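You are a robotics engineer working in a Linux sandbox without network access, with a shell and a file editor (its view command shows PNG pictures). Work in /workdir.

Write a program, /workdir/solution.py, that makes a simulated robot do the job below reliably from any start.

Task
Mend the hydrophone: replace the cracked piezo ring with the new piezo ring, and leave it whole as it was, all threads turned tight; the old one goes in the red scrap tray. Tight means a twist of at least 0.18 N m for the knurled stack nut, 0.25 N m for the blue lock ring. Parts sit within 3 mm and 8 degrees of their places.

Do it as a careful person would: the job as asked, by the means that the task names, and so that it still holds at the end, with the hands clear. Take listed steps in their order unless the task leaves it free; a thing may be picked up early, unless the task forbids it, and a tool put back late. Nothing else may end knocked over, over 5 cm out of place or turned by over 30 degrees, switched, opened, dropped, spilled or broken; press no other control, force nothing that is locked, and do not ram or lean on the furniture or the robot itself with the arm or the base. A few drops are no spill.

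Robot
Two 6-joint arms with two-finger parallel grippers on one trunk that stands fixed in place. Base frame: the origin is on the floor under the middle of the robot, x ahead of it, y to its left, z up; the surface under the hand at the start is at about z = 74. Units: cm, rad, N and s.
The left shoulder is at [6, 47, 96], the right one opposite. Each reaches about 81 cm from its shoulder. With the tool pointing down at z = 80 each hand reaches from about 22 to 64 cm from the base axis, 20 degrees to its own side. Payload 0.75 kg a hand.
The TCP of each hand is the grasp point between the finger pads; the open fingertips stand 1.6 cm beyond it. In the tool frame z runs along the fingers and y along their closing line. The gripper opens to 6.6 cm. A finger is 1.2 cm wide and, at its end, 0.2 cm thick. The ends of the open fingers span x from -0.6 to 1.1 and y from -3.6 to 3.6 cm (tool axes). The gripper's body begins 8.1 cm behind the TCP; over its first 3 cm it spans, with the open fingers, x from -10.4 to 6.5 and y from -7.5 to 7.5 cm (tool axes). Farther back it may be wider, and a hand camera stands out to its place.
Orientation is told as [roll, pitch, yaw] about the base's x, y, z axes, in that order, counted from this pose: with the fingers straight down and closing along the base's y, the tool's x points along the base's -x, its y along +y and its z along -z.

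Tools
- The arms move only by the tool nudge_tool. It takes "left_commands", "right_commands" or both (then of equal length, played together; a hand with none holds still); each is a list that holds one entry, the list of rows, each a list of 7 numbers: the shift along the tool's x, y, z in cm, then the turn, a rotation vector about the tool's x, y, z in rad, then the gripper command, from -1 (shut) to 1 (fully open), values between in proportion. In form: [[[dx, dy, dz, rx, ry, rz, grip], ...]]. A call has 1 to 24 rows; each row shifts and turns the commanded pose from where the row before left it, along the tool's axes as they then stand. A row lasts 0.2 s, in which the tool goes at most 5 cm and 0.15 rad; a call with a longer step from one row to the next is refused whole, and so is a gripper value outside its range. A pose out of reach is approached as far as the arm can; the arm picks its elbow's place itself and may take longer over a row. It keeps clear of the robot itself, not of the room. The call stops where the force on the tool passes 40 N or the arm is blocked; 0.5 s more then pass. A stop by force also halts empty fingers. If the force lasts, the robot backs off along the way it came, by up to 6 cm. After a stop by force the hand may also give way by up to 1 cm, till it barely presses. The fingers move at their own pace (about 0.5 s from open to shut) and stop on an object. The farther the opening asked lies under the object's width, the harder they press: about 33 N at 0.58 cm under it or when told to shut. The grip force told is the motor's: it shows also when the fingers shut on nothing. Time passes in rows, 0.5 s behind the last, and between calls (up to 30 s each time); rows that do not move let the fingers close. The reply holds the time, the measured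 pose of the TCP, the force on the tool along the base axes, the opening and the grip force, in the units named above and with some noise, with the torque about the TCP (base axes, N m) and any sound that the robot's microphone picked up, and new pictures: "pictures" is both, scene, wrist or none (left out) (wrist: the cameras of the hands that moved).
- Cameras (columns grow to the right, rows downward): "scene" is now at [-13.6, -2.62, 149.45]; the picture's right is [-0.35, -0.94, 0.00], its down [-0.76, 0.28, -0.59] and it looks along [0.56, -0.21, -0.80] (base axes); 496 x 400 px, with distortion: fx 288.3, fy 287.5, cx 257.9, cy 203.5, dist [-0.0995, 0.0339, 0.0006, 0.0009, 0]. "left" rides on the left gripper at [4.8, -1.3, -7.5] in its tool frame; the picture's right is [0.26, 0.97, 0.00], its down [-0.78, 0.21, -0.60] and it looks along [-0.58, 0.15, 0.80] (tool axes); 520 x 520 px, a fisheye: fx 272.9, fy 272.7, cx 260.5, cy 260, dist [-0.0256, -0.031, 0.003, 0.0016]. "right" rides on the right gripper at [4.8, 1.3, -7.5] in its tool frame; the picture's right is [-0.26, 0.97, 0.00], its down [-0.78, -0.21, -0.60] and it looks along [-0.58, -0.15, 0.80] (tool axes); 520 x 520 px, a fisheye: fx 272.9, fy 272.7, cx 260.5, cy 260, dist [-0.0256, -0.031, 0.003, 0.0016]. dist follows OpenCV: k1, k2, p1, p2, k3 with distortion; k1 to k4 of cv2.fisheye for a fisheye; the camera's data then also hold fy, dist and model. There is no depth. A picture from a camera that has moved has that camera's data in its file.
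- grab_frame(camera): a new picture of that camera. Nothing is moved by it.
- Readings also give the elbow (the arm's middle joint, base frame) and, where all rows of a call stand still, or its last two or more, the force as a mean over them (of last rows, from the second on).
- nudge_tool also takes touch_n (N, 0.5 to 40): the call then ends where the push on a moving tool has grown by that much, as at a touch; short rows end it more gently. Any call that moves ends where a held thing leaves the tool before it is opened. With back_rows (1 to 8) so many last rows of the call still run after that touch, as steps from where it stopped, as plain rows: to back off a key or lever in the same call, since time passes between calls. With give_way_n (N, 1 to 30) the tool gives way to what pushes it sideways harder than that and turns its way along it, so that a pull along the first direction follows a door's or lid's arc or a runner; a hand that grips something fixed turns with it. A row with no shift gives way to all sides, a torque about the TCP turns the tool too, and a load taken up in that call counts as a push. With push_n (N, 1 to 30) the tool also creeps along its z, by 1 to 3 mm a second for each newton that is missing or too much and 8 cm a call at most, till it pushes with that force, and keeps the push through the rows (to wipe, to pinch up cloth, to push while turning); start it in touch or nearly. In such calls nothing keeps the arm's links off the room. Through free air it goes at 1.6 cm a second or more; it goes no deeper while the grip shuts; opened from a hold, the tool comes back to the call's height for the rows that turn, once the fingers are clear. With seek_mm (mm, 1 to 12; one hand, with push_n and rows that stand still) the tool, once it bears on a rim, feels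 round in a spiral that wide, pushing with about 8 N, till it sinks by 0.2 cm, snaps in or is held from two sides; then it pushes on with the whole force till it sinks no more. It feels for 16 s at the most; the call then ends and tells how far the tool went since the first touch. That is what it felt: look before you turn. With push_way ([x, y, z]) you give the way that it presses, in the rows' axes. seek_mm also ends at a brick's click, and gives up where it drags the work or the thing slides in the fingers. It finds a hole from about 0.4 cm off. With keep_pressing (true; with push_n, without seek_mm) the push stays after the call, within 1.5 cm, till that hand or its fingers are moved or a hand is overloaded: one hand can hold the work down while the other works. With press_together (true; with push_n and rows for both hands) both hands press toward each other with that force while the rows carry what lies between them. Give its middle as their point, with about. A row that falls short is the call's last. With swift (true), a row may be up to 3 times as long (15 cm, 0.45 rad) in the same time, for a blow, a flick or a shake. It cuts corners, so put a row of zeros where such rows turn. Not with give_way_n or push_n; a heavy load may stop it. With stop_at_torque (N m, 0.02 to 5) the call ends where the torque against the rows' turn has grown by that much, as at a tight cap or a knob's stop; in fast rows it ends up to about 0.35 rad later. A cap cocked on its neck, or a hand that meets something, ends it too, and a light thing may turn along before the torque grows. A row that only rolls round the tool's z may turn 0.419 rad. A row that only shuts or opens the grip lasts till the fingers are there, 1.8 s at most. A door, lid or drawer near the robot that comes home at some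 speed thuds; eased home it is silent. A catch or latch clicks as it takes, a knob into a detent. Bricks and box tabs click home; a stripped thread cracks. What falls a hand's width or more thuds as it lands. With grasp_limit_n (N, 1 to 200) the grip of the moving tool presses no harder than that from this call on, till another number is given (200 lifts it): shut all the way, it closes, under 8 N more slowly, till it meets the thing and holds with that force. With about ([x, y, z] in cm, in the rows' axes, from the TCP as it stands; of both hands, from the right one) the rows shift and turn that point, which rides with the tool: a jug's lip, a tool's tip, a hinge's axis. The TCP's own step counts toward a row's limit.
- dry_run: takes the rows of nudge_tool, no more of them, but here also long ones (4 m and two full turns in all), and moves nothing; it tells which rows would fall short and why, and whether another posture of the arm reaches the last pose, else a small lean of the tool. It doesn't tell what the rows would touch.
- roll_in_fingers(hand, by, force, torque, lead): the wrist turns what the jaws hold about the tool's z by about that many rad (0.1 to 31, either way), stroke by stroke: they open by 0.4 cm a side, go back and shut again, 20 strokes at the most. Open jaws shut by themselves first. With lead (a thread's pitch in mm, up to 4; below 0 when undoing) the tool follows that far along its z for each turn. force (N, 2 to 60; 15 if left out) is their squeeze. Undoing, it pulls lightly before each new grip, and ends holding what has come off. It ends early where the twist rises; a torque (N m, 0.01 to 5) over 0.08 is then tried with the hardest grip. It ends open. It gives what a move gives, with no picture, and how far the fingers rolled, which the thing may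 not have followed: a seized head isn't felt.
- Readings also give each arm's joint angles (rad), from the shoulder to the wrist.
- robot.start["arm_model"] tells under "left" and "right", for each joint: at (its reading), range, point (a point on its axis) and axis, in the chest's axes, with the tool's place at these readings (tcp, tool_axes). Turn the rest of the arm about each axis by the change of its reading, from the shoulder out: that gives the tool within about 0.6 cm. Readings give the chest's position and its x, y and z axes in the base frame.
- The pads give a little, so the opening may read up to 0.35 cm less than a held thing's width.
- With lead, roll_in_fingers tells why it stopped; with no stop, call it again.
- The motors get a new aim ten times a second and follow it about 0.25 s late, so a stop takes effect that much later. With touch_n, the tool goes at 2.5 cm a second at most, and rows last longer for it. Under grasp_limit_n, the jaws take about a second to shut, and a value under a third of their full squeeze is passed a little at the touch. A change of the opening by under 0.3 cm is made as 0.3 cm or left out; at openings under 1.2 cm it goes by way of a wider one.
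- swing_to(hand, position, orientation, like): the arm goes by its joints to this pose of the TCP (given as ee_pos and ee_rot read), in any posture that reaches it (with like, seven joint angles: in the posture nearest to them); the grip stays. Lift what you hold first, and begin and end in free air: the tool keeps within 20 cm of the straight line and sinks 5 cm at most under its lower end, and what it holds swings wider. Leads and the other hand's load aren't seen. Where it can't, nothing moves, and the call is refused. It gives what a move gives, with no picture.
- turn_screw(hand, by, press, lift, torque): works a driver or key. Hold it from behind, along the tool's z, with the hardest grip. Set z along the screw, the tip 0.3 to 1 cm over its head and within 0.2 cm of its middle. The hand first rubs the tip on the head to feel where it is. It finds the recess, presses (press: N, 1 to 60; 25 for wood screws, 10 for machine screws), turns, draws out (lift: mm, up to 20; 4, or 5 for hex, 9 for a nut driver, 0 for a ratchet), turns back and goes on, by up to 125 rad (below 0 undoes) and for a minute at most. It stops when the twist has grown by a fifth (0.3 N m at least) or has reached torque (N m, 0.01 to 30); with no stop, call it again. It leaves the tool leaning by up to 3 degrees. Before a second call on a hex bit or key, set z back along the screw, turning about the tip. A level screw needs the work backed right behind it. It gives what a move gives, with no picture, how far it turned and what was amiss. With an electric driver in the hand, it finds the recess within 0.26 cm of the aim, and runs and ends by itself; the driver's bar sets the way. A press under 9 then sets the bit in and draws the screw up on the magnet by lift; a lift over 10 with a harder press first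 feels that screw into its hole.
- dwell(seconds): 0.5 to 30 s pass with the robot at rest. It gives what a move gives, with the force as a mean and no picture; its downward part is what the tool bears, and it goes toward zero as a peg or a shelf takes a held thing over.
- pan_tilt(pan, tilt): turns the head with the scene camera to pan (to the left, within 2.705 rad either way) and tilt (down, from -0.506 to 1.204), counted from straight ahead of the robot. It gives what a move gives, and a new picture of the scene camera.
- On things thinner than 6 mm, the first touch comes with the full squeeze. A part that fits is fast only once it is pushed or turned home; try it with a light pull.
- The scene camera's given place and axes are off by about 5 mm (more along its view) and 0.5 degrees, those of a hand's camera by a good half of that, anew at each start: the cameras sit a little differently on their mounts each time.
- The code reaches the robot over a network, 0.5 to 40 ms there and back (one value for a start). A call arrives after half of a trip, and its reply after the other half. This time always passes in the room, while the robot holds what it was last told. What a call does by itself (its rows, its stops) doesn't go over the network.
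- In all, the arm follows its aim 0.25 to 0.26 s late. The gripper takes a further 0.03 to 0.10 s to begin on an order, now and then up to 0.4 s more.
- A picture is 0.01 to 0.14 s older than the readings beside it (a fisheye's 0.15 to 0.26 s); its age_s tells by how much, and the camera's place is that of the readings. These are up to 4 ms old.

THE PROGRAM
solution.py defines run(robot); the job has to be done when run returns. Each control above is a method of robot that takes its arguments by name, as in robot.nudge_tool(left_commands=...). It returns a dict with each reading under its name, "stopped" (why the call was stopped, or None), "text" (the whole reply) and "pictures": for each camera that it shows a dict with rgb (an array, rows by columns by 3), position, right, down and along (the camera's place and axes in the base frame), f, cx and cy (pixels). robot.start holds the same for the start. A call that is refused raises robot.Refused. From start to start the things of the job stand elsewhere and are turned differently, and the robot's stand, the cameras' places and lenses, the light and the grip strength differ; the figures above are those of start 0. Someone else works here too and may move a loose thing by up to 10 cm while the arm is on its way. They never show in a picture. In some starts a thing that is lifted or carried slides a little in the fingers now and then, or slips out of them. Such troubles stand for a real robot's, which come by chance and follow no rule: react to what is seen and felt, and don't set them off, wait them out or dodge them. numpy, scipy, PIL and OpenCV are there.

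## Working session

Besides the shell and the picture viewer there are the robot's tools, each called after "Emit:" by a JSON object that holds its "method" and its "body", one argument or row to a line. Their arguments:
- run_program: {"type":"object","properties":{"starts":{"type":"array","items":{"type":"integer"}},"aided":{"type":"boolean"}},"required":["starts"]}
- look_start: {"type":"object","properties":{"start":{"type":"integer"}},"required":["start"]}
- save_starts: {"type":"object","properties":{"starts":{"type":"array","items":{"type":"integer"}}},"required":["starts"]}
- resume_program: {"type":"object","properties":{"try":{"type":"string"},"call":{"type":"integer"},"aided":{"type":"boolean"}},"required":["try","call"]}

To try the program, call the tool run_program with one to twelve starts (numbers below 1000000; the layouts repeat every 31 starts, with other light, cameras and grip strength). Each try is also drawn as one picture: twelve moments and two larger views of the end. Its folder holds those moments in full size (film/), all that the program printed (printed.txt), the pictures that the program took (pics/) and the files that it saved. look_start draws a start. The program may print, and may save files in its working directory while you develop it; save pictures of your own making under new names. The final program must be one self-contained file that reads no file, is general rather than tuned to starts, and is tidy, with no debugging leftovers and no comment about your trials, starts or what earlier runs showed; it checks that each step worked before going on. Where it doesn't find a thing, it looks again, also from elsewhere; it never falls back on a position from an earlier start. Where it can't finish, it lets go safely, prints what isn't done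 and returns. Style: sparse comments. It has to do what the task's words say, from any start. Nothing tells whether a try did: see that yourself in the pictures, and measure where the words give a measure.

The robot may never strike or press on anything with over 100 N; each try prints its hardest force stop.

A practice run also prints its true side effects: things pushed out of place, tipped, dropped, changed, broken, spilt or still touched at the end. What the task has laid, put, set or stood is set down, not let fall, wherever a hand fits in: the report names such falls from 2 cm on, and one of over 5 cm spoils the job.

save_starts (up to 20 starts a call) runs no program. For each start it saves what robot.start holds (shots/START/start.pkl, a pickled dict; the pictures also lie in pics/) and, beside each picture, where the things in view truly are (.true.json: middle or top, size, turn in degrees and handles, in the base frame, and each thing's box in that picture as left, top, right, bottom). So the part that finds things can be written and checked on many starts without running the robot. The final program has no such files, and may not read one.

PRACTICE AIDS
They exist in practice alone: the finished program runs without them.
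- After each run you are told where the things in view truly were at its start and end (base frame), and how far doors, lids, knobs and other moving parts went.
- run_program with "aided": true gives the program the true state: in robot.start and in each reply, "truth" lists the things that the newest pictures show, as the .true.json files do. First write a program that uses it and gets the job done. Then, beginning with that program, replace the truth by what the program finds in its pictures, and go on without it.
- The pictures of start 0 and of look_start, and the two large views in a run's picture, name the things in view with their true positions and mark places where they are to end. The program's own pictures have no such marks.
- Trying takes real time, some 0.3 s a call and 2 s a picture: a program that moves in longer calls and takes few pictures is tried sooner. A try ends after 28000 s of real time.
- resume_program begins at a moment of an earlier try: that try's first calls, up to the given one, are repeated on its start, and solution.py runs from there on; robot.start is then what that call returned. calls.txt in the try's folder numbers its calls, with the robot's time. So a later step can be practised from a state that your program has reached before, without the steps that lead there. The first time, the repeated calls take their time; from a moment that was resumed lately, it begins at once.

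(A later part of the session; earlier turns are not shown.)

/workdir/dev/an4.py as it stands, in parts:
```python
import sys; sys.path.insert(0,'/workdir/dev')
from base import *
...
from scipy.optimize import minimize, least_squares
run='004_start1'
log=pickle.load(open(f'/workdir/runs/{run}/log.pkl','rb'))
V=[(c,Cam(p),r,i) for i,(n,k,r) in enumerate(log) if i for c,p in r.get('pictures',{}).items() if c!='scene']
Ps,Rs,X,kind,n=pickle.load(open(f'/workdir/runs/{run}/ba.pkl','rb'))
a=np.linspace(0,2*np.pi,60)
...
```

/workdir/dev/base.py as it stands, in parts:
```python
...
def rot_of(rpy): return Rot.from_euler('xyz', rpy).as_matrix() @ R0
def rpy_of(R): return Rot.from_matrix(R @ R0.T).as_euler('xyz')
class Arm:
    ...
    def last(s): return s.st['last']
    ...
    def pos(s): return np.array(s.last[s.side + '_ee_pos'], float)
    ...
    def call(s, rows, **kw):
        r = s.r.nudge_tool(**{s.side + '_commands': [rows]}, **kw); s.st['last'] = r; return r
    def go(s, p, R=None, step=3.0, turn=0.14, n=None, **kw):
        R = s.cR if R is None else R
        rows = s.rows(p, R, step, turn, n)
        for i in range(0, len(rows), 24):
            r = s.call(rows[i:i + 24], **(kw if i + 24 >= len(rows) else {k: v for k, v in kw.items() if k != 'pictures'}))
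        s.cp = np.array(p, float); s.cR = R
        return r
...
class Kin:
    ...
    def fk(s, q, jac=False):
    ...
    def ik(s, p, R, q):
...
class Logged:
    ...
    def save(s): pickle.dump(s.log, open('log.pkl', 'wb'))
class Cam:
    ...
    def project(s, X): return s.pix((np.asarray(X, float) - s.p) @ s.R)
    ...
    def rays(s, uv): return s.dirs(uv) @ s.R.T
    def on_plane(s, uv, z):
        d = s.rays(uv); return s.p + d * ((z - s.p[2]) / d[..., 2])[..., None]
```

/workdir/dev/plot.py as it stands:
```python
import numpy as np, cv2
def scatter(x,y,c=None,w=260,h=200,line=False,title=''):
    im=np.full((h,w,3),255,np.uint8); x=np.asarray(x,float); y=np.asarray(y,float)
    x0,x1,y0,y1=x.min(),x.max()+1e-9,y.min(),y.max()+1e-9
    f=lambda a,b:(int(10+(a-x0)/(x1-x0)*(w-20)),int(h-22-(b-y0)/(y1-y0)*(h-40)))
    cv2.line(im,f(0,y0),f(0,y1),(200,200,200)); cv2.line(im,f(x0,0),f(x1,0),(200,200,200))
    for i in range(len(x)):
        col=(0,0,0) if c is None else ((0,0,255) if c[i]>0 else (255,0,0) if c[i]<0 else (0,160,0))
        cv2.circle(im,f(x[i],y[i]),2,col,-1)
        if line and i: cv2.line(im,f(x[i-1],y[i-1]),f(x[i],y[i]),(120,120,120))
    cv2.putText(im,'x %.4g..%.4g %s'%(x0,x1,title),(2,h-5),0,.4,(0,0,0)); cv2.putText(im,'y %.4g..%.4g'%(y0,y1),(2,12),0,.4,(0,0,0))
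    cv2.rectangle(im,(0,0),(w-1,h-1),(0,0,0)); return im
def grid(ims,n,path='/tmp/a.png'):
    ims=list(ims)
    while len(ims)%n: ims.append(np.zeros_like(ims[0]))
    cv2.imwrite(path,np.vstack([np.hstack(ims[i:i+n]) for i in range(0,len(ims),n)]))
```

View /tmp/a.png

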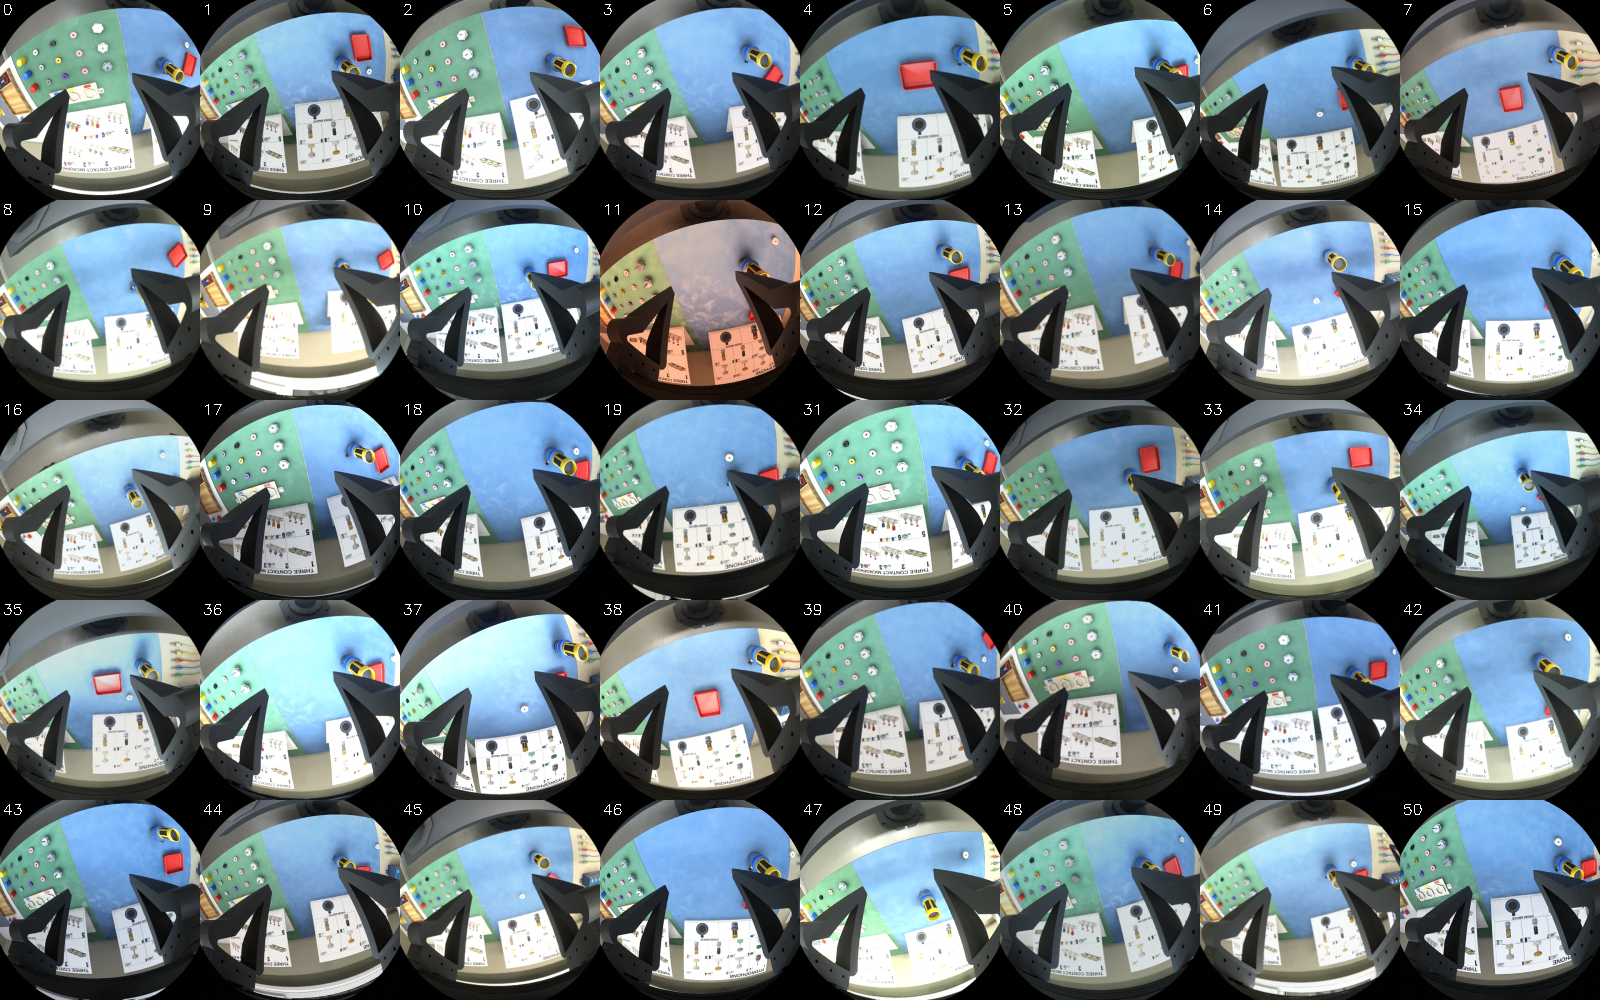

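```bash
cd /workdir; cat > dev/an5.py <<'EOF'
import sys; sys.path.insert(0,'/workdir/dev')
from base import *
from plot import *
from scipy.optimize import least_squares
run='004_start1'
log=pickle.load(open(f'/workdir/runs/{run}/log.pkl','rb'))
V=[(c,Cam(p),r,i) for i,(n,k,r) in enumerate(log) if i for c,p in r.get('pictures',{}).items() if c!='scene']
Ps,Rs,X,kind,n=pickle.load(open(f'/workdir/runs/{run}/ba.pkl','rb'))
for i,v in enumerate(V): v[1].p=Ps[i]; v[1].R=Rs[i]
def sample(F,uv): return cv2.remap(F,uv[...,0].astype(np.float32),uv[...,1].astype(np.float32),cv2.INTER_LINEAR)
def edges(F,uv,nrm,rng):
    t=np.arange(-rng,rng+.01,.5); P=sample(F,uv[:,None]+t[None,:,None]*nrm[:,None])
    g=P[:,:-2]-P[:,2:]; k=np.clip(g.argmax(1),1,g.shape[1]-2); i=np.arange(len(k))
    a,b,c=g[i,k-1],g[i,k],g[i,k+1]; d=np.clip(.5*(a-c)/np.minimum(a-2*b+c,-1e-6),-1,1)
    return t[k+1]+d*.5,b
def model(x,c):
    cx,cy,ax,ay,r,zt,r2=x
    a=np.array([ax,ay,1.]);a/=np.linalg.norm(a); o=np.array([cx,cy,74.])
    d=c.p-o; d-=a*(d@a); D=np.linalg.norm(d); e1=d/D; e2=np.cross(a,e1); al=np.arccos(min(r/D,.99))
    P=[];N=[]
    for t in np.linspace(al,2*np.pi-al,24): n=e1*np.cos(t)+e2*np.sin(t); P.append(o+a*zt+r*n); N.append(np.cross(a,n))
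    for sg in (1,-1):
        n=e1*np.cos(al)+sg*e2*np.sin(al)
        for z in np.linspace(11.3,12.4,5): P.append(o+a*z+r*n); N.append(-sg*a)
        for z in np.linspace(5.8,10.8,8): P.append(o+a*z+r2*n); N.append(-sg*a)
    return np.array(P),np.array(N)
x=np.array([44.7,-7.3,0,0,2.15,12.6,2.15])
for rng in (5,3,2,2):
    O=[]
    for i,(s,c,r,li) in enumerate(V):
        if n[i]<60: continue
        f=c.rgb.astype(np.float32); F=cv2.GaussianBlur((f[...,0]+f[...,1])/2-f[...,2],(0,0),.6)
        P,T=model(x,c); uv=c.project(P); t=c.project(P+.01*T)-uv; t/=np.linalg.norm(t,axis=1)[:,None]; nr=np.c_[t[:,1],-t[:,0]]
        nr*=np.sign(((uv-c.project([x[0],x[1],85]))*nr).sum(1))[:,None]
        d,g=edges(F,uv,nr,rng); O.append((c,uv+d[:,None]*nr,nr,g>15))
    res=lambda x:np.concatenate([((c.project(model(x,c)[0])-q)*nr).sum(1)[ok] for c,q,nr,ok in O])
    o=least_squares(res,x,loss='cauchy',f_scale=.5); x=o.x; print(x,np.median(abs(o.fun)),len(o.fun))
EOF
python3 dev/an5.py
```

```text
[45.25  -7.228 -0.019  0.008  2.137 12.159  2.141] 0.5171832895596288 1545
[45.28  -7.223 -0.021  0.009  2.148 12.13   2.146] 0.5756874532813943 1576
[45.27  -7.222 -0.019  0.009  2.151 12.12   2.146] 0.5050395510918881 1536
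[45.269 -7.221 -0.019  0.009  2.151 12.121  2.144] 0.5046841618001976 1531
```

```bash
cd /workdir; cat > dev/hack.py <<'EOF'
DBG = open('dbg.txt', 'w')
def dbg(*a): print(*a, file=DBG, flush=True)
def tr(r):
    return '; '.join('%s %s y%s t%s %s' % (t['name'], t['centre'], t['yaw'], t['tilt'], t['size']) for t in r.get('truth', []) if 'centre' in t and not any(k in t['name'] for k in ('jack', 'micro', 'pink', 'weight', 'leaflet', 'tray')))
class H(Arm):
    def __init__(s, robot, side, st, off, base):
        Arm.__init__(s, robot, side, st); s.K = Kin(base, side); s.off = np.radians(off)
    @property
    def q(s): return np.array(s.last[s.side + '_joint angles'])[s.K.idx]
    def true(s): return s.K.fk(s.q + s.off)
    def read_of(s, p, R): return s.K.fk(s.K.ik(np.array(p, float), R, s.q + s.off)[0] - s.off)
    def to(s, p, R, n=0, **kw):
        pr, Rr = s.read_of(p, R); s.go(pr, Rr, **kw)
        for i in range(n):
            e = pr - s.pos; er = Rot.from_matrix(Rr @ s.R.T).as_rotvec()
            dbg('   err', e, np.degrees(er))
            if np.linalg.norm(e) < 0.08 and np.linalg.norm(er) < 0.006: break
            s.go(s.cp + e, Rot.from_rotvec(er).as_matrix() @ s.cR)
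    def show(s, tag=''):
        p, R = s.true()
        dbg(tag, s.side, 'true', p, np.degrees(rpy_of(R)).round(1), 'F', s.F, 'T', s.T, 'w', s.w, s.last[s.side + '_gripper_force'], 'stop', s.last['stopped'])
        extra = [l for l in s.last['text'].split('\n') if not l.startswith(('t:', 'left_', 'right_', 'chest', 'head', 'left joints', 'right joints'))]
        if extra: dbg('     ', extra)
    def hand(s, g, n=1, **kw):
        s.grip = g; s.call([[0, 0, 0, 0, 0, 0, g]] * n, **kw)
    def roll(s, **kw):
        s.st['last'] = s.r.roll_in_fingers(hand=s.side, **kw); s.show('roll %s' % kw)
    def sync(s): s.cp = s.pos.copy(); s.cR = s.R.copy()
def snap(robot, *cams):
    for c in cams: r = robot.grab_frame(camera=c)
    dbg('      TRUTH', tr(r))
def tool(yaw, lean=0.0):
    return Rot.from_euler('z', yaw).as_matrix() @ rot_of([0, -lean, 0])
def setup(robot):
    robot = Logged(robot); st = {'last': robot.start}
    base = robot.start if 'arm_model' in robot.start else pickle.load(open('/workdir/shots/1/start.pkl', 'rb'))
    L = H(robot, 'left', st, [-1.0, 0.233, 0.096, 2.776, -0.297, -2.022], base)
    R = H(robot, 'right', st, [0.065, 0.422, -0.251, 0.06, -0.443, 0.433], base)
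    return robot, L, R
HX = np.array([44.78, -6.84, 0]); Z = np.array([0, 0, 1.])
EOF
cat > dev/e3.py <<'EOF'
def run(robot):
    robot, L, R = setup(robot)
    try:
        L.to([33, 14, 95], tool(-0.95, 0.5)); L.to([33.5, 12, 83], tool(-0.95, 0.75)); L.show()
        R.to(HX + 92 * Z, tool(0.8), n=4); R.show(); snap(robot, 'left', 'right')
        R.to(HX + 87 * Z, tool(0.8), n=4); R.show(); snap(robot, 'right')
        R.to(HX + 82.5 * Z, tool(0.8), n=4, step=1); R.show(); snap(robot, 'right')
        R.to(HX + 79.2 * Z, tool(0.8), n=3, step=0.5); R.show(); snap(robot, 'left', 'right')
        R.hand(-1, grasp_limit_n=15); R.show('closed'); snap(robot, 'left', 'right')
        R.roll(by=-1.5, lead=-1.5, force=25); snap(robot, 'left', 'right')
    finally:
        robot.save()
EOF
cat dev/base.py dev/hack.py dev/e3.py > solution.py
cat > dev/pics.py <<'EOF'
import sys; sys.path.insert(0,'/workdir/dev')
from base import *
from plot import *
run=sys.argv[1]
log=pickle.load(open(f'/workdir/runs/{run}/log.pkl','rb'))
P=[(i,c,p) for i,(n,k,r) in enumerate(log) if i for c,p in r.get('pictures',{}).items()]
sel=eval(sys.argv[2]) if len(sys.argv)>2 else range(len(P))
n=int(sys.argv[3]) if len(sys.argv)>3 else 4
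box=eval(sys.argv[4]) if len(sys.argv)>4 else (0,520,0,520)
size=int(sys.argv[5]) if len(sys.argv)>5 else 400
ims=[]
for k in sel:
    i,c,p=P[k]; im=cv2.rotate(p['rgb'][box[0]:box[1],box[2]:box[3],::-1],cv2.ROTATE_180) if c!='scene' else p['rgb'][:,:,::-1]
    im=cv2.resize(im,(size,size*(box[1]-box[0])//(box[3]-box[2])),interpolation=cv2.INTER_CUBIC); cv2.putText(im,f'{k} #{i} {c}',(2,14),0,.5,(0,255,255)); ims.append(im)
print(len(P),'pictures'); grid(ims,n)
EOF
```

```text
(no output)
```

Emit:
{"method": "run_program", "body": {
  "starts": [1],
  "aided": true
}}

```text
start 1: the program ran to its end; ended at 29 s after 33 calls; force stops 0; side effects: none; picture: runs/006_start1/film.png
truly, at the start (base frame, cm): hydrophone body middle [45.4, -7.0, 79.5], turned -87.0 degrees; piezo ring middle [50.5, 6.1, 74.7], turned 87.0 degrees; yellow guard cage middle [44.7, -7.0, 82.7], turned -87.0 degrees; black hydrophone cap middle [44.7, -7.0, 82.3], turned -87.0 degrees; blue lock ring middle [44.7, -7.0, 78.9], turned -87.0 degrees; red scrap tray top [39.5, 2.8, 74.4], turned -177.0 degrees; red scrap tray middle [39.5, 2.8, 75.2], turned -177.0 degrees; yellow jack plug middle [33.1, 26.9, 74.7], turned 177.0 degrees; red jack plug middle [36.8, 26.9, 74.7], turned 177.0 degrees; white jack plug middle [29.4, 26.9, 74.7], turned 177.0 degrees; blue jack plug middle [40.5, 26.9, 74.7], turned 177.0 degrees; green jack plug middle [44.2, 26.9, 74.7], turned 177.0 degrees; microphone foot middle [38.1, -42.9, 76.4], turned -105.0 degrees; microphone foot middle [31.1, -42.9, 76.4], turned -80.0 degrees; microphone foot middle [45.1, -42.9, 76.4], turned -65.0 degrees; hydrophone leaflet middle [71.8, -10.1, 87.3], turned -97.0 degrees
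truly, at the end (base frame, cm): hydrophone body middle [44.8, -6.6, 79.5], turned -1.0 degrees; piezo ring middle [50.5, 6.1, 74.7], turned 87.0 degrees; yellow guard cage middle [44.8, -7.3, 82.7], turned -1.0 degrees; black hydrophone cap middle [44.8, -7.3, 82.3], turned -1.0 degrees; blue lock ring middle [44.8, -7.3, 78.9], turned -1.0 degrees; red scrap tray top [39.5, 2.8, 74.4], turned -177.0 degrees; red scrap tray middle [39.5, 2.8, 75.2], turned -177.0 degrees; yellow jack plug middle [33.1, 26.9, 74.7], turned 177.0 degrees; red jack plug middle [36.8, 26.9, 74.7], turned 177.0 degrees; white jack plug middle [29.4, 26.9, 74.7], turned 177.0 degrees; blue jack plug middle [40.5, 26.9, 74.7], turned 177.0 degrees; green jack plug middle [44.2, 26.9, 74.7], turned 177.0 degrees; hydrophone leaflet middle [71.8, -10.1, 87.3], turned -97.0 degrees; microphone foot middle [45.1, -42.9, 76.4], turned -65.0 degrees; microphone foot middle [38.1, -42.9, 76.4], turned -105.0 degrees; microphone foot middle [31.1, -42.9, 76.4], turned -80.0 degrees
```

```bash
cd /workdir; grep -v TRUTH runs/006_start1/dbg.txt | cut -c1-330; python3 dev/pics.py 006_start1 "[0,1,2,4,5,6,7,9]"
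```

```text
 left true [33.772 12.51  86.864] [  0.3 -39.8 -54. ] F [ 2.1 -0.2  2.2] T [0.02 0.14 0.  ] w 6.6 0.1 stop None
      ["left hand out of reach, approached as far as the arm can: row 4 (row 4: the arm can't take that pose from this posture; short by 0.8 cm and 0.017 rad)"]
   err [-0.149  0.427 -0.18 ] [ 0.457 -0.126  0.767]
   err [-0.069 -0.113 -0.06 ] [-0.035  0.191 -0.09 ]
   err [ 0.051 -0.133  0.01 ] [-0.03  -0.052 -0.204]
   err [ 0.051 -0.143  0.02 ] [-0.03  -0.052 -0.204]
 right true [44.721 -6.75  91.596] [ 0.1  0.2 46. ] F [3.2 4.3 0.8] T [ 0.   -0.04 -0.01] w 6.6 0.1 stop None
   err [-0.117 -0.18  -0.559] [-0.201  0.35  -0.196]
   err [-0.047 -0.07   0.131] [-0.201  0.35  -0.196]
   err [0.203 0.07  0.231] [ 0.343 -0.408 -0.195]
   err [0.103 0.13  0.381] [ 0.467 -0.527 -0.081]
 right true [44.805 -6.824 86.972] [ 0.1  0.3 45.6] F [-6.9 -7.3 -1.3] T [-0.03 -0.02  0.04] w 6.6 0.1 stop None
   err [-0.244 -0.196 -0.635] [-0.524  0.427  0.326]
   err [-0.104  0.044  0.175] [0.213 0.036 0.153]
   err [0.056 0.154 0.385] [ 0.502 -0.242  0.038]
   err [0.076 0.104 0.405] [ 0.265 -0.49  -0.073]
 right true [44.682 -6.896 82.088] [ 0.2  0.4 46. ] F [ 7.3  6.6 -0.8] T [ 0.02 -0.04 -0.06] w 6.6 0.0 stop None
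   err [-0.194 -0.085 -0.193] [0.01  0.073 0.044]
   err [-0.144 -0.055  0.047] [-0.072  0.152  0.158]
   err [-0.054  0.055  0.027] [ 0.217 -0.125  0.101]
 right true [44.708 -6.979 78.889] [-0.1  0.4 45.8] F [7.4 6.1 2.2] T [0.12 0.   0.05] w 6.6 0.0 stop None
closed right true [44.745 -6.941 78.97 ] [-0.   0.  45.8] F [7.9 6.7 0.8] T [-0.19  0.13  0.06] w 5.62 12.8 stop None
roll {'by': -1.5, 'lead': -1.5, 'force': 25} right true [44.637 -7.173 79.025] [  0.6  -0.2 131.4] F [-4.9 -5.4  0.7] T [ 0.01 -0.08 -0.05] w 6.58 0.1 stop None
      ['fingers rolled: -1.501', 'strokes: 2']
10 pictures
```

View /tmp/a.png

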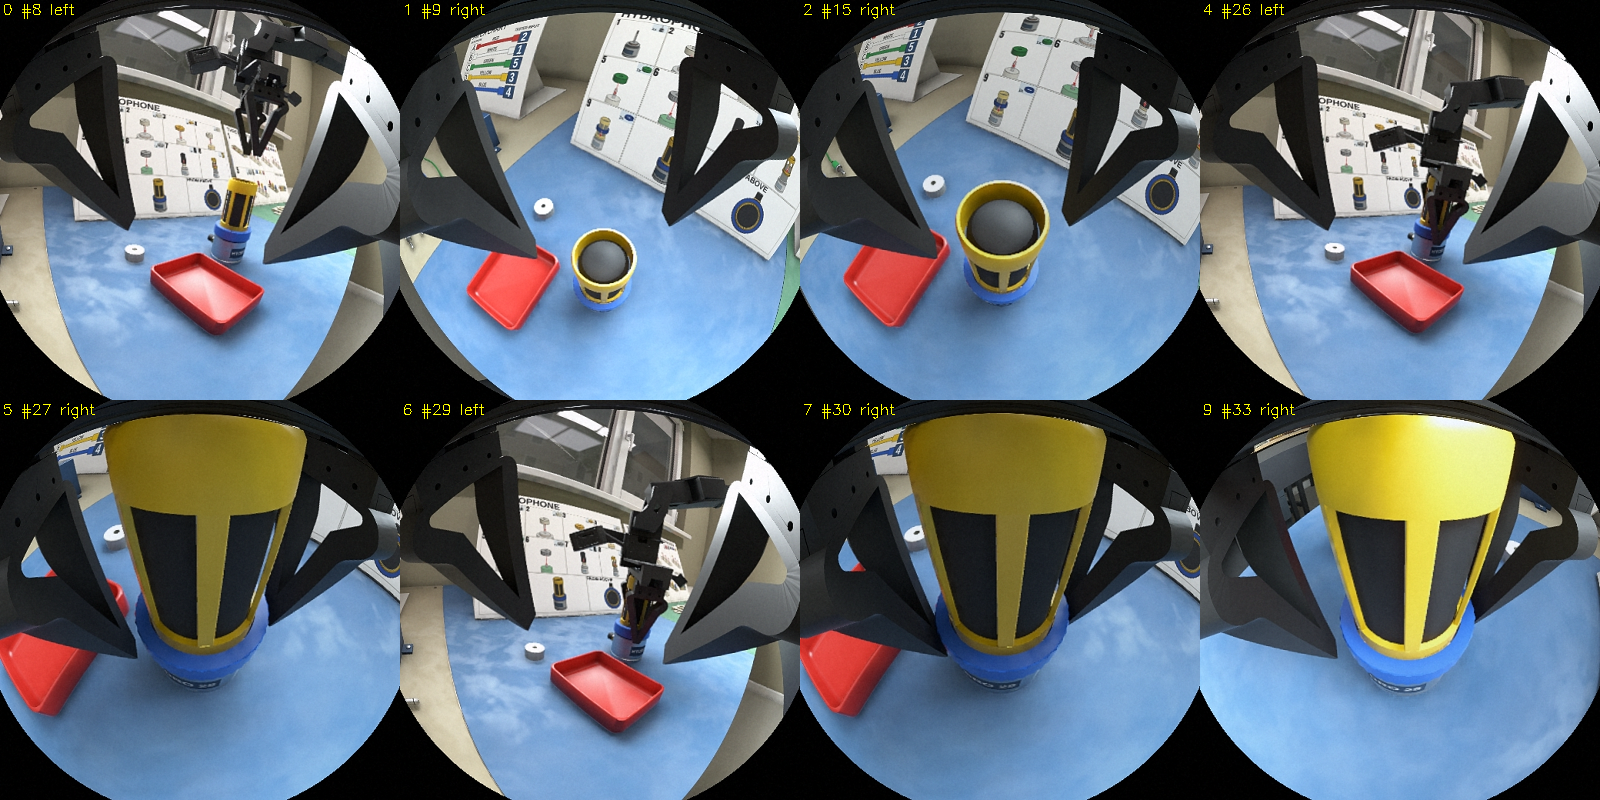

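```bash
cd /workdir
sed -n 24,33p runs/006_start1/calls.txt
cat > dev/e4.py <<'EOF'
def run(robot):
    robot, L, R = setup(robot)
    try:
        R.hand(-1, grasp_limit_n=200); R.show('closed')
        R.call([[0,0,0,0,0,0,-1]] * 5, push_n=25); R.show('push')
        for i in range(5):
            R.call([[0,0,0,0,0,-0.05,-1]] * 6, push_n=25); R.show('turn'); snap(robot, 'right')
        R.hand(1, 3); R.show()
    finally:
        robot.save()
EOF
cat dev/base.py dev/hack.py dev/e4.py > solution.py
```

```text
24 20.1 s nudge_tool
25 20.9 s nudge_tool
26 20.9 s grab_frame
27 20.9 s grab_frame
28 22.2 s nudge_tool
29 22.2 s grab_frame
30 22.3 s grab_frame
31 28.9 s roll_in_fingers
32 28.9 s grab_frame
33 29.0 s grab_frame
```

Emit:
{"method": "resume_program", "body": {
  "try": "006_start1",
  "call": 28,
  "aided": true
}}

```text
start 1: the program ran to its end; ended at 35 s after 13 calls; force stops 0; side effects: none; picture: runs/007_start1/film.png
truly, at the start (base frame, cm): hydrophone body middle [45.4, -7.0, 79.5], turned -87.0 degrees; piezo ring middle [50.5, 6.1, 74.7], turned 87.0 degrees; yellow guard cage middle [44.7, -7.0, 82.7], turned -87.0 degrees; black hydrophone cap middle [44.7, -7.0, 82.3], turned -87.0 degrees; blue lock ring middle [44.7, -7.0, 78.9], turned -87.0 degrees; red scrap tray top [39.5, 2.8, 74.4], turned -177.0 degrees; red scrap tray middle [39.5, 2.8, 75.2], turned -177.0 degrees; yellow jack plug middle [33.1, 26.9, 74.7], turned 177.0 degrees; red jack plug middle [36.8, 26.9, 74.7], turned 177.0 degrees; white jack plug middle [29.4, 26.9, 74.7], turned 177.0 degrees; blue jack plug middle [40.5, 26.9, 74.7], turned 177.0 degrees; green jack plug middle [44.2, 26.9, 74.7], turned 177.0 degrees; microphone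 foot middle [38.1, -42.9, 76.4], turned -105.0 degrees; microphone foot middle [31.1, -42.9, 76.4], turned -80.0 degrees; microphone foot middle [45.1, -42.9, 76.4], turned -65.0 degrees; hydrophone leaflet middle [71.8, -10.1, 87.3], turned -97.0 degrees
truly, at the end (base frame, cm): hydrophone body middle [43.1, -3.6, 79.5], turned 1.0 degrees; piezo ring middle [50.5, 6.1, 74.7], turned 87.0 degrees; yellow guard cage middle [43.1, -4.4, 82.7], turned 1.0 degrees; black hydrophone cap middle [43.1, -4.4, 82.3], turned 1.0 degrees; blue lock ring middle [43.1, -4.4, 78.9], turned 1.0 degrees; red scrap tray top [39.3, 3.6, 74.4], turned -173.0 degrees; red scrap tray middle [39.3, 3.6, 75.2], turned -173.0 degrees; yellow jack plug middle [33.1, 26.9, 74.7], turned 177.0 degrees; red jack plug middle [36.8, 26.9, 74.7], turned 177.0 degrees; white jack plug middle [29.4, 26.9, 74.7], turned 177.0 degrees; blue jack plug middle [40.5, 26.9, 74.7], turned 177.0 degrees; hydrophone leaflet middle [71.8, -10.1, 87.3], turned -97.0 degrees; microphone foot middle [45.1, -42.9, 76.4], turned -65.0 degrees; microphone foot middle [38.1, -42.9, 76.4], turned -105.0 degrees; microphone foot middle [31.1, -42.9, 76.4], turned -80.0 degrees
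```

```bash
cd /workdir; sed 's/piezo ring \[50.5[^;]*;//; s/yellow guard[^;]*;//; s/black hydro[^;]*;//' runs/007_start1/dbg.txt | cut -c1-300
```

```text
closed right true [44.759 -6.927 78.97 ] [-0.  -0.  45.8] F [7.  6.8 0.1] T [-0.15  0.11  0.07] w 5.58 31.0 stop None
push right true [44.851 -6.832 78.913] [-0.  -0.6 45.8] F [-6.  -7.1 24.4] T [-0.67  1.04  0.13] w 5.58 31.2 stop None
turn right true [44.611 -6.27  78.918] [ 0.1 -1.3 62.6] F [-7.7 -5.8 24.2] T [-1.21  0.7  -0.31] w 5.58 31.6 stop None
      TRUTH hydrophone body [45.2, -6.1, 79.5] y-69.0 t1 [5.2, 6.7, 11.0];    blue lock ring [44.5, -6.3, 78.9] y-69.0 t1 [5.7, 5.7, 1.4]
turn right true [44.205 -5.662 78.923] [-0.3 -1.7 80. ] F [-4.9 -1.1 28.8] T [-1.3   1.06 -0.37] w 5.58 32.0 stop None
      TRUTH hydrophone body [44.7, -5.3, 79.5] y-52.0 t1 [5.2, 6.7, 11.0];    blue lock ring [44.1, -5.8, 78.9] y-52.0 t1 [5.7, 5.7, 1.4]
turn right true [43.884 -5.234 78.927] [-0.8 -1.9 97.5] F [-13.9  -7.4  25.1] T [-0.83  0.66 -0.35] w 5.58 32.1 stop None
      TRUTH hydrophone body [44.2, -4.7, 79.5] y-35.0 t1 [5.2, 6.7, 11.0];    blue lock ring [43.7, -5.3, 78.9] y-35.0 t1 [5.7, 5.7, 1.4]
turn right true [43.54  -4.774 79.043] [ -1.6  -1.9 115. ] F [-8.2 -0.4 25. ] T [-0.86  1.03 -0.42] w 5.58 31.4 stop None
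      TRUTH hydrophone body [43.6, -4.2, 79.6] y-17.0 t2 [5.2, 6.7, 11.0];    blue lock ring [43.4, -4.9, 78.9] y-17.0 t2 [5.7, 5.7, 1.4]
turn right true [43.204 -4.444 78.99 ] [ -2.1  -1.5 132.6] F [-11.7  -2.7  25.8] T [-0.69  0.75 -0.35] w 5.58 31.2 stop None
      TRUTH hydrophone body [43.1, -3.8, 79.6] y1.0 t2 [5.2, 6.7, 11.0];    blue lock ring [43.1, -4.5, 79.0] y1.0 t2 [5.7, 5.7, 1.4]
 right true [43.084 -4.271 79.022] [ -2.2  -1.8 133. ] F [ 0.3  2.6 -0.8] T [ 0.   -0.06 -0.05] w 6.58 0.1 stop None
      ["right hand out of reach, approached as far as the arm can: row 1 (row 1: the arm can't take that pose from this posture; short by 0.0 cm and 0.052 rad)"]
```

```bash
cd /workdir
cat > dev/e5.py <<'EOF'
def run(robot):
    robot, L, R = setup(robot)
    try:
        L.to([24, 24, 100], tool(-0.9, 0.0)); L.to([24, 20, 97], tool(-0.9, 0.95)); L.show()
        for yaw in (0.67, 2.24, -0.9):
            R.to([36, 0, 92], tool(yaw), n=1); R.show(); snap(robot, 'left')
        R.to([36, 0, 92], tool(0.67), n=1); R.hand(-1); snap(robot, 'left')
        L.to([24, 30, 100], tool(-0.9, 0.0))
        for p, t in ((0, 1.2), (0.8, 1.1), (-0.8, 1.1)):
            robot.pan_tilt(pan=p, tilt=t)
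    finally:
        robot.save()
EOF
cat dev/base.py dev/hack.py dev/e5.py > solution.py
```

```text
(no output)
```

Emit:
{"method": "run_program", "body": {
  "starts": [1],
  "aided": true
}}

```text
start 1: the program ran to its end; ended at 24 s after 19 calls; force stops 0; side effects: none; picture: runs/008_start1/film.png
truly, at the start (base frame, cm): hydrophone body middle [45.4, -7.0, 79.5], turned -87.0 degrees; piezo ring middle [50.5, 6.1, 74.7], turned 87.0 degrees; yellow guard cage middle [44.7, -7.0, 82.7], turned -87.0 degrees; black hydrophone cap middle [44.7, -7.0, 82.3], turned -87.0 degrees; blue lock ring middle [44.7, -7.0, 78.9], turned -87.0 degrees; red scrap tray top [39.5, 2.8, 74.4], turned -177.0 degrees; red scrap tray middle [39.5, 2.8, 75.2], turned -177.0 degrees; yellow jack plug middle [33.1, 26.9, 74.7], turned 177.0 degrees; red jack plug middle [36.8, 26.9, 74.7], turned 177.0 degrees; white jack plug middle [29.4, 26.9, 74.7], turned 177.0 degrees; blue jack plug middle [40.5, 26.9, 74.7], turned 177.0 degrees; green jack plug middle [44.2, 26.9, 74.7], turned 177.0 degrees; microphone foot middle [38.1, -42.9, 76.4], turned -105.0 degrees; microphone foot middle [31.1, -42.9, 76.4], turned -80.0 degrees; microphone foot middle [45.1, -42.9, 76.4], turned -65.0 degrees; hydrophone leaflet middle [71.8, -10.1, 87.3], turned -97.0 degrees
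truly, at the end (base frame, cm): hydrophone body middle [45.4, -7.0, 79.5], turned -87.0 degrees; piezo ring middle [50.5, 6.1, 74.7], turned 87.0 degrees; yellow guard cage middle [44.7, -7.0, 82.7], turned -87.0 degrees; black hydrophone cap middle [44.7, -7.0, 82.3], turned -87.0 degrees; blue lock ring middle [44.7, -7.0, 78.9], turned -87.0 degrees; red scrap tray top [39.5, 2.8, 74.4], turned -177.0 degrees; red scrap tray middle [39.5, 2.8, 75.2], turned -177.0 degrees; white jack plug middle [29.4, 26.9, 74.7], turned 177.0 degrees; yellow jack plug middle [33.1, 26.9, 74.7], turned 177.0 degrees; red jack plug middle [36.8, 26.9, 74.7], turned 177.0 degrees; blue jack plug middle [40.5, 26.9, 74.7], turned 177.0 degrees; green jack plug middle [44.2, 26.9, 74.7], turned 177.0 degrees; hydrophone leaflet middle [71.8, -10.1, 87.3], turned -97.0 degrees
```

```bash
cd /workdir; grep -v TRUTH runs/008_start1/dbg.txt | cut -c1-200; cat > dev/an6.py <<'EOF'
import sys; sys.path.insert(0,'/workdir/dev')
from base import *
from plot import *
log=pickle.load(open('/workdir/runs/008_start1/log.pkl','rb'))
KL=Kin(log[0][2],'left');KR=Kin(log[0][2],'right')
oL=np.radians([-1.0, 0.233, 0.096, 2.776, -0.297, -2.022]); oR=np.radians([0.065, 0.422, -0.251, 0.06, -0.443, 0.433])
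ims=[]
for n,k,r in log[1:]:
    if 'right_ee_pos' in r: last=r
    if 'left' in r.get('pictures',{}):
        c=Cam(r['pictures']['left']); q=np.array(last['left_joint angles'])[KL.idx]
        p0,Ra=KL.fk(q); p1,Rb=KL.fk(q+oL); c.p=p1+Rb@(Ra.T@(c.p-p0)+[-.3,.04,.21]); c.R=Rb@Ra.T@c.R
        p,R=KR.fk(np.array(last['right_joint angles'])[KR.idx]+oR)
        ax=0 if abs((c.p-p)@R[:,0])<abs((c.p-p)@R[:,1]) else 1
        print((c.p-p)@R)
        s=20; v,u=np.mgrid[-26*s:4*s,-12*s:12*s]/s
        X=p+u[...,None]*R[:,ax]+v[...,None]*R[:,2]; uv=c.project(X).astype(np.float32)
        im=cv2.remap(c.rgb[:,:,::-1].copy(),uv[...,0],uv[...,1],cv2.INTER_CUBIC); im=(255*(im/255)**.55).astype(np.uint8)
        for a in range(-12,13,2):
            for b in range(-26,5,2): cv2.circle(im,((a+12)*s,(b+26)*s),2 if a and b%10 else 3,(0,0,255) if a and b%10 else (0,255,0),-1)
        cv2.putText(im,'xy'[ax],(5,20),0,.8,(0,255,255)); ims.append(im)
grid(ims[:3],3)
S=[r['pictures']['scene'] for n,k,r in log[1:] if 'scene' in r.get('pictures',{})]
cv2.imwrite('/tmp/b.png',np.hstack([p['rgb'][:,:,::-1] for p in S]))
EOF
python3 dev/an6.py
```

```text
 left true [24.101 20.099 97.46 ] [ -0.2 -53.3 -50.9] F [ 0.9 -3.3  0.9] T [0.05 0.04 0.09] w 6.6 0.1 stop None
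   err [-0.325  0.303 -0.071] [0.464 0.014 0.767]
 right true [36.019  0.157 92.136] [-0.2 -0.  38.6] F [ -7.2 -10.8  -2.5] T [-0.07 -0.01 -0.08] w 6.6 0.1 stop None
   err [-0.105 -0.087  0.049] [0.295 0.319 0.597]
 right true [35.938  0.05  91.597] [  0.3   0.3 128.8] F [ 4.3 10.   1.5] T [-0.09  0.   -0.13] w 6.6 0.0 stop None
   err [-0.025  0.073  0.159] [ 0.7    0.944 76.391]
 right true [35.999 -0.019 91.867] [   0.5   -0.5 -127.9] F [-2.2 -2.  -0.2] T [ 0.04  0.04 -0.09] w 6.6 0.1 stop None
      ['right hand out of reach, approached as far as the arm can: row 1 (row 1: joint 6 at its end (1 is at the shoulder); short by 0.1 cm and 0.122 rad)']
   err [-0.025  0.073  0.159] [  0.257   1.878 166.341]
[-1.912 31.513 -6.015]
[-31.574  -2.111  -6.564]
[  9.343 -30.3    -6.397]
[  9.508 -30.232  -6.406]
```

View /tmp/a.png

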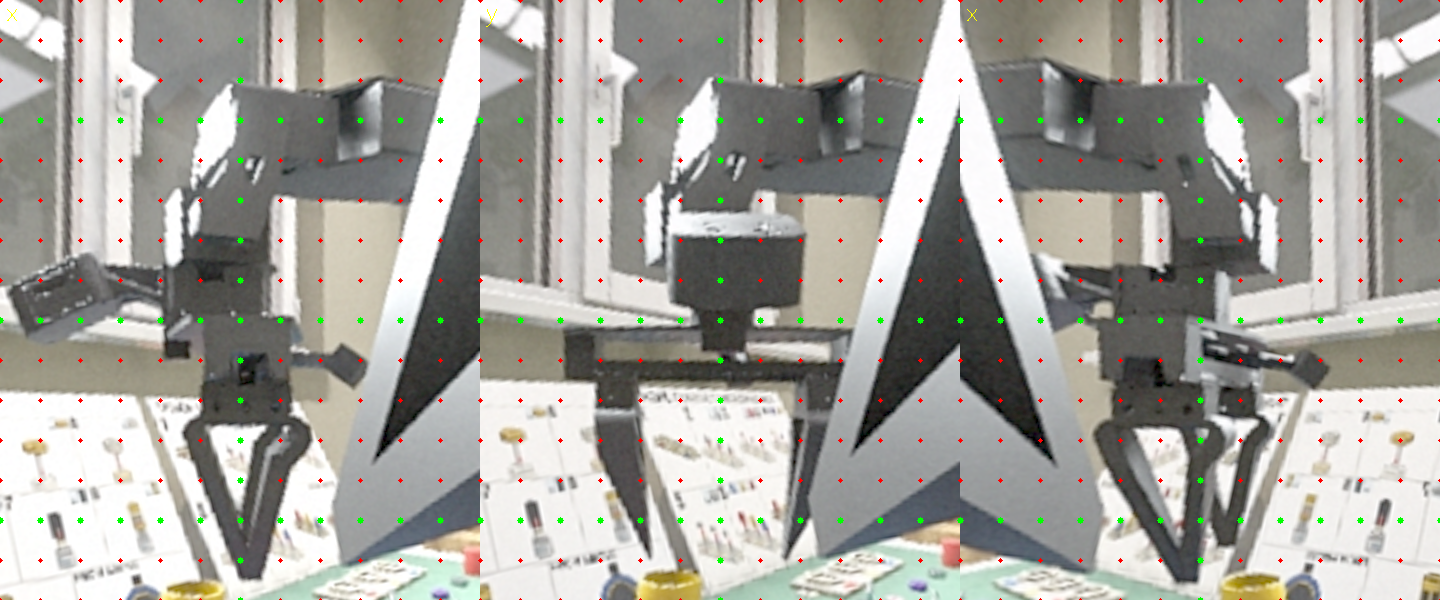

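View /tmp/b.png

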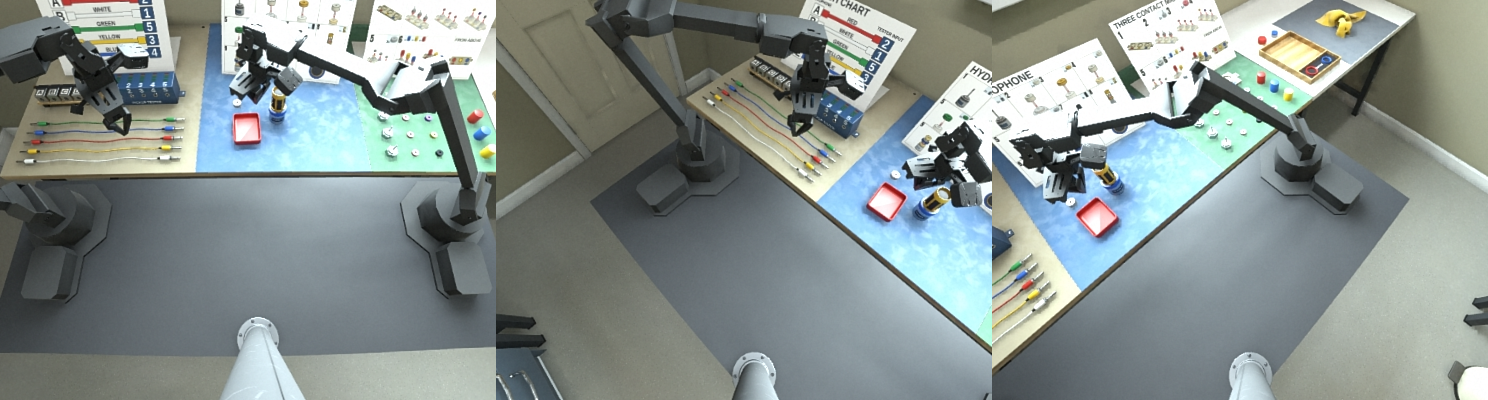

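```bash
cd /workdir; python3 -c "
import sys; sys.path.insert(0,'dev')
from base import *
from plot import *
log=pickle.load(open('/workdir/runs/008_start1/log.pkl','rb'))
S=[Cam(r['pictures']['scene']) for n,k,r in log[1:] if 'scene' in r.get('pictures',{})]
c=S[0]
for uv in ((62,222),(450,222)):
    d=c.rays(np.array(uv,float)); t=(np.sign(d[1])*47-c.p[1])/d[1]; print(c.p+t*d)
print(c.on_plane(np.array([[250,172.],[250,177]]),74),c.on_plane(np.array([[250,178.]]),83.3))
ims=[]
for s in (0,1,3,4,6,8,12,15):
    d=pickle.load(open(f'shots/{s}/start.pkl','rb')); c=Cam(d['pictures']['scene'])
    u,v=np.mgrid[80:5:-.25,45:-45:-.25]; uv=c.project(np.stack([u,v,0*u+74],-1)).astype(np.float32)
    im=cv2.remap(c.rgb[:,:,::-1].copy(),uv[...,0],uv[...,1],cv2.INTER_CUBIC)
    for x in range(10,80,10):
        for y in range(-40,41,10): cv2.circle(im,((45-y)*4,(80-x)*4),2 if y else 3,(0,0,255) if x!=30 else (0,255,255),-1)
    cv2.putText(im,str(s),(2,14),0,.5,(0,255,255)); ims.append(im)
grid(ims,4)
"
```

```text
[ 3.864 47.    87.449]
[  4.294 -47.     85.948]
[[24.065  2.349 74.   ]
 [22.375  2.331 74.   ]] [[17.371  2.033 83.3  ]]
```

View /tmp/a.png

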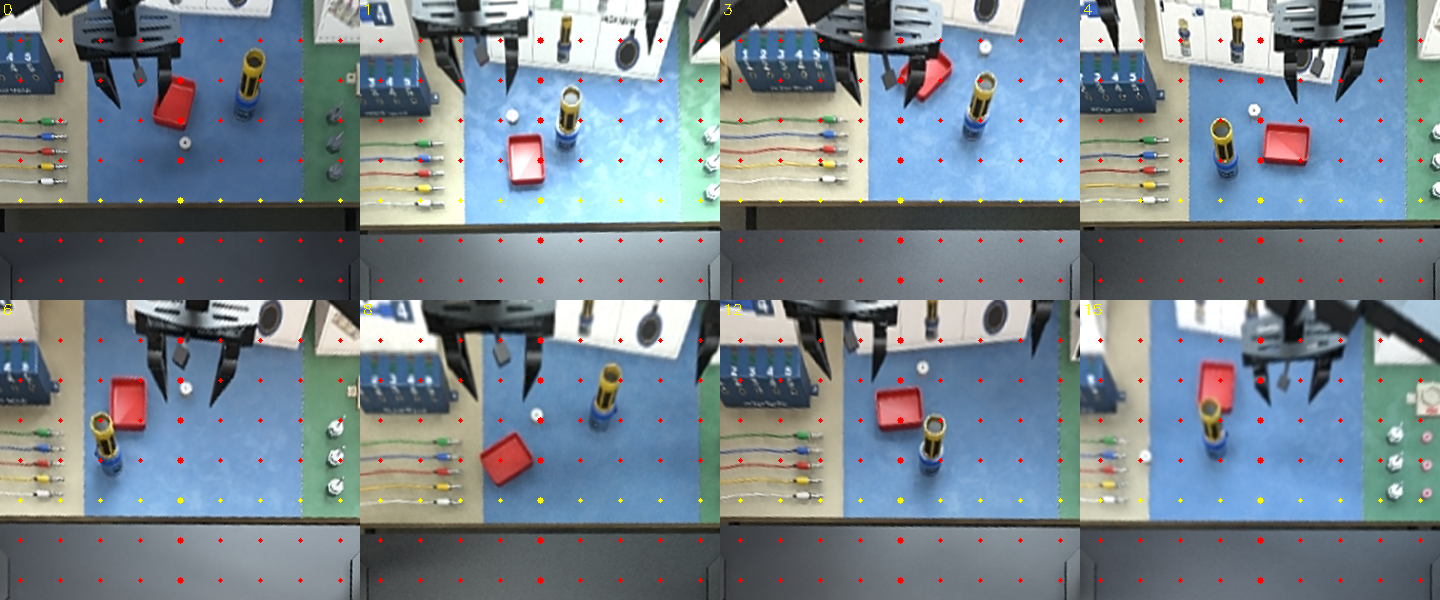

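```bash
cd /workdir
cat > dev/e6.py <<'EOF'
ST = np.array([38., -8, 0])
def run(robot):
    robot, L, R = setup(robot)
    try:
        L.to([28, 22, 100], tool(-0.85))
        R.to(HX + 91 * Z, tool(0.8), n=2); R.to(HX + 85.5 * Z, tool(0.8), n=2, step=1); R.show()
        R.hand(-1); R.show('closed')
        R.to(HX + 89 * Z, tool(0.8), step=0.7); R.show('lift')
        R.to(ST + 94 * Z, tool(-0.4), n=3, step=1, turn=0.1); R.show('station'); snap(robot, 'right')
        az = np.arctan2(ST[1] - 47, ST[0] - 6); d = np.array([np.cos(az), np.sin(az), 0])
        Rh = tool(az, np.pi / 2); p = ST + 84.6 * Z
        q, e = L.K.ik(p - 9 * d, Rh, np.array([1.0, 0.3, 1.8, 0, -0.8, 0])); dbg(q, e)
        pr, Rr = L.K.fk(q - L.off)
        L.st['last'] = robot.swing_to(hand='left', position=list(pr), orientation=list(rpy_of(Rr)), like=list(np.insert(q, 2, 0)))
        L.cp, L.cR = pr, Rr; L.show('swing'); dbg(L.q)
        L.to(p - 9 * d, Rh, n=3); L.show(); snap(robot, 'left', 'right', 'scene')
        L.to(p - 4.5 * d, Rh, n=3, step=1); L.show(); snap(robot, 'left', 'right')
    finally:
        robot.save()
EOF
cat dev/base.py dev/hack.py dev/e6.py > solution.py
cat > dev/d.sh <<'EOF'
#!/bin/bash
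grep -v "   err" /workdir/runs/$1/dbg.txt | sed 's/piezo ring \[50.5, 6.1[^;]*;//' | cut -c1-${2:-330}
EOF
chmod +x dev/d.sh
```

```text
(no output)
```

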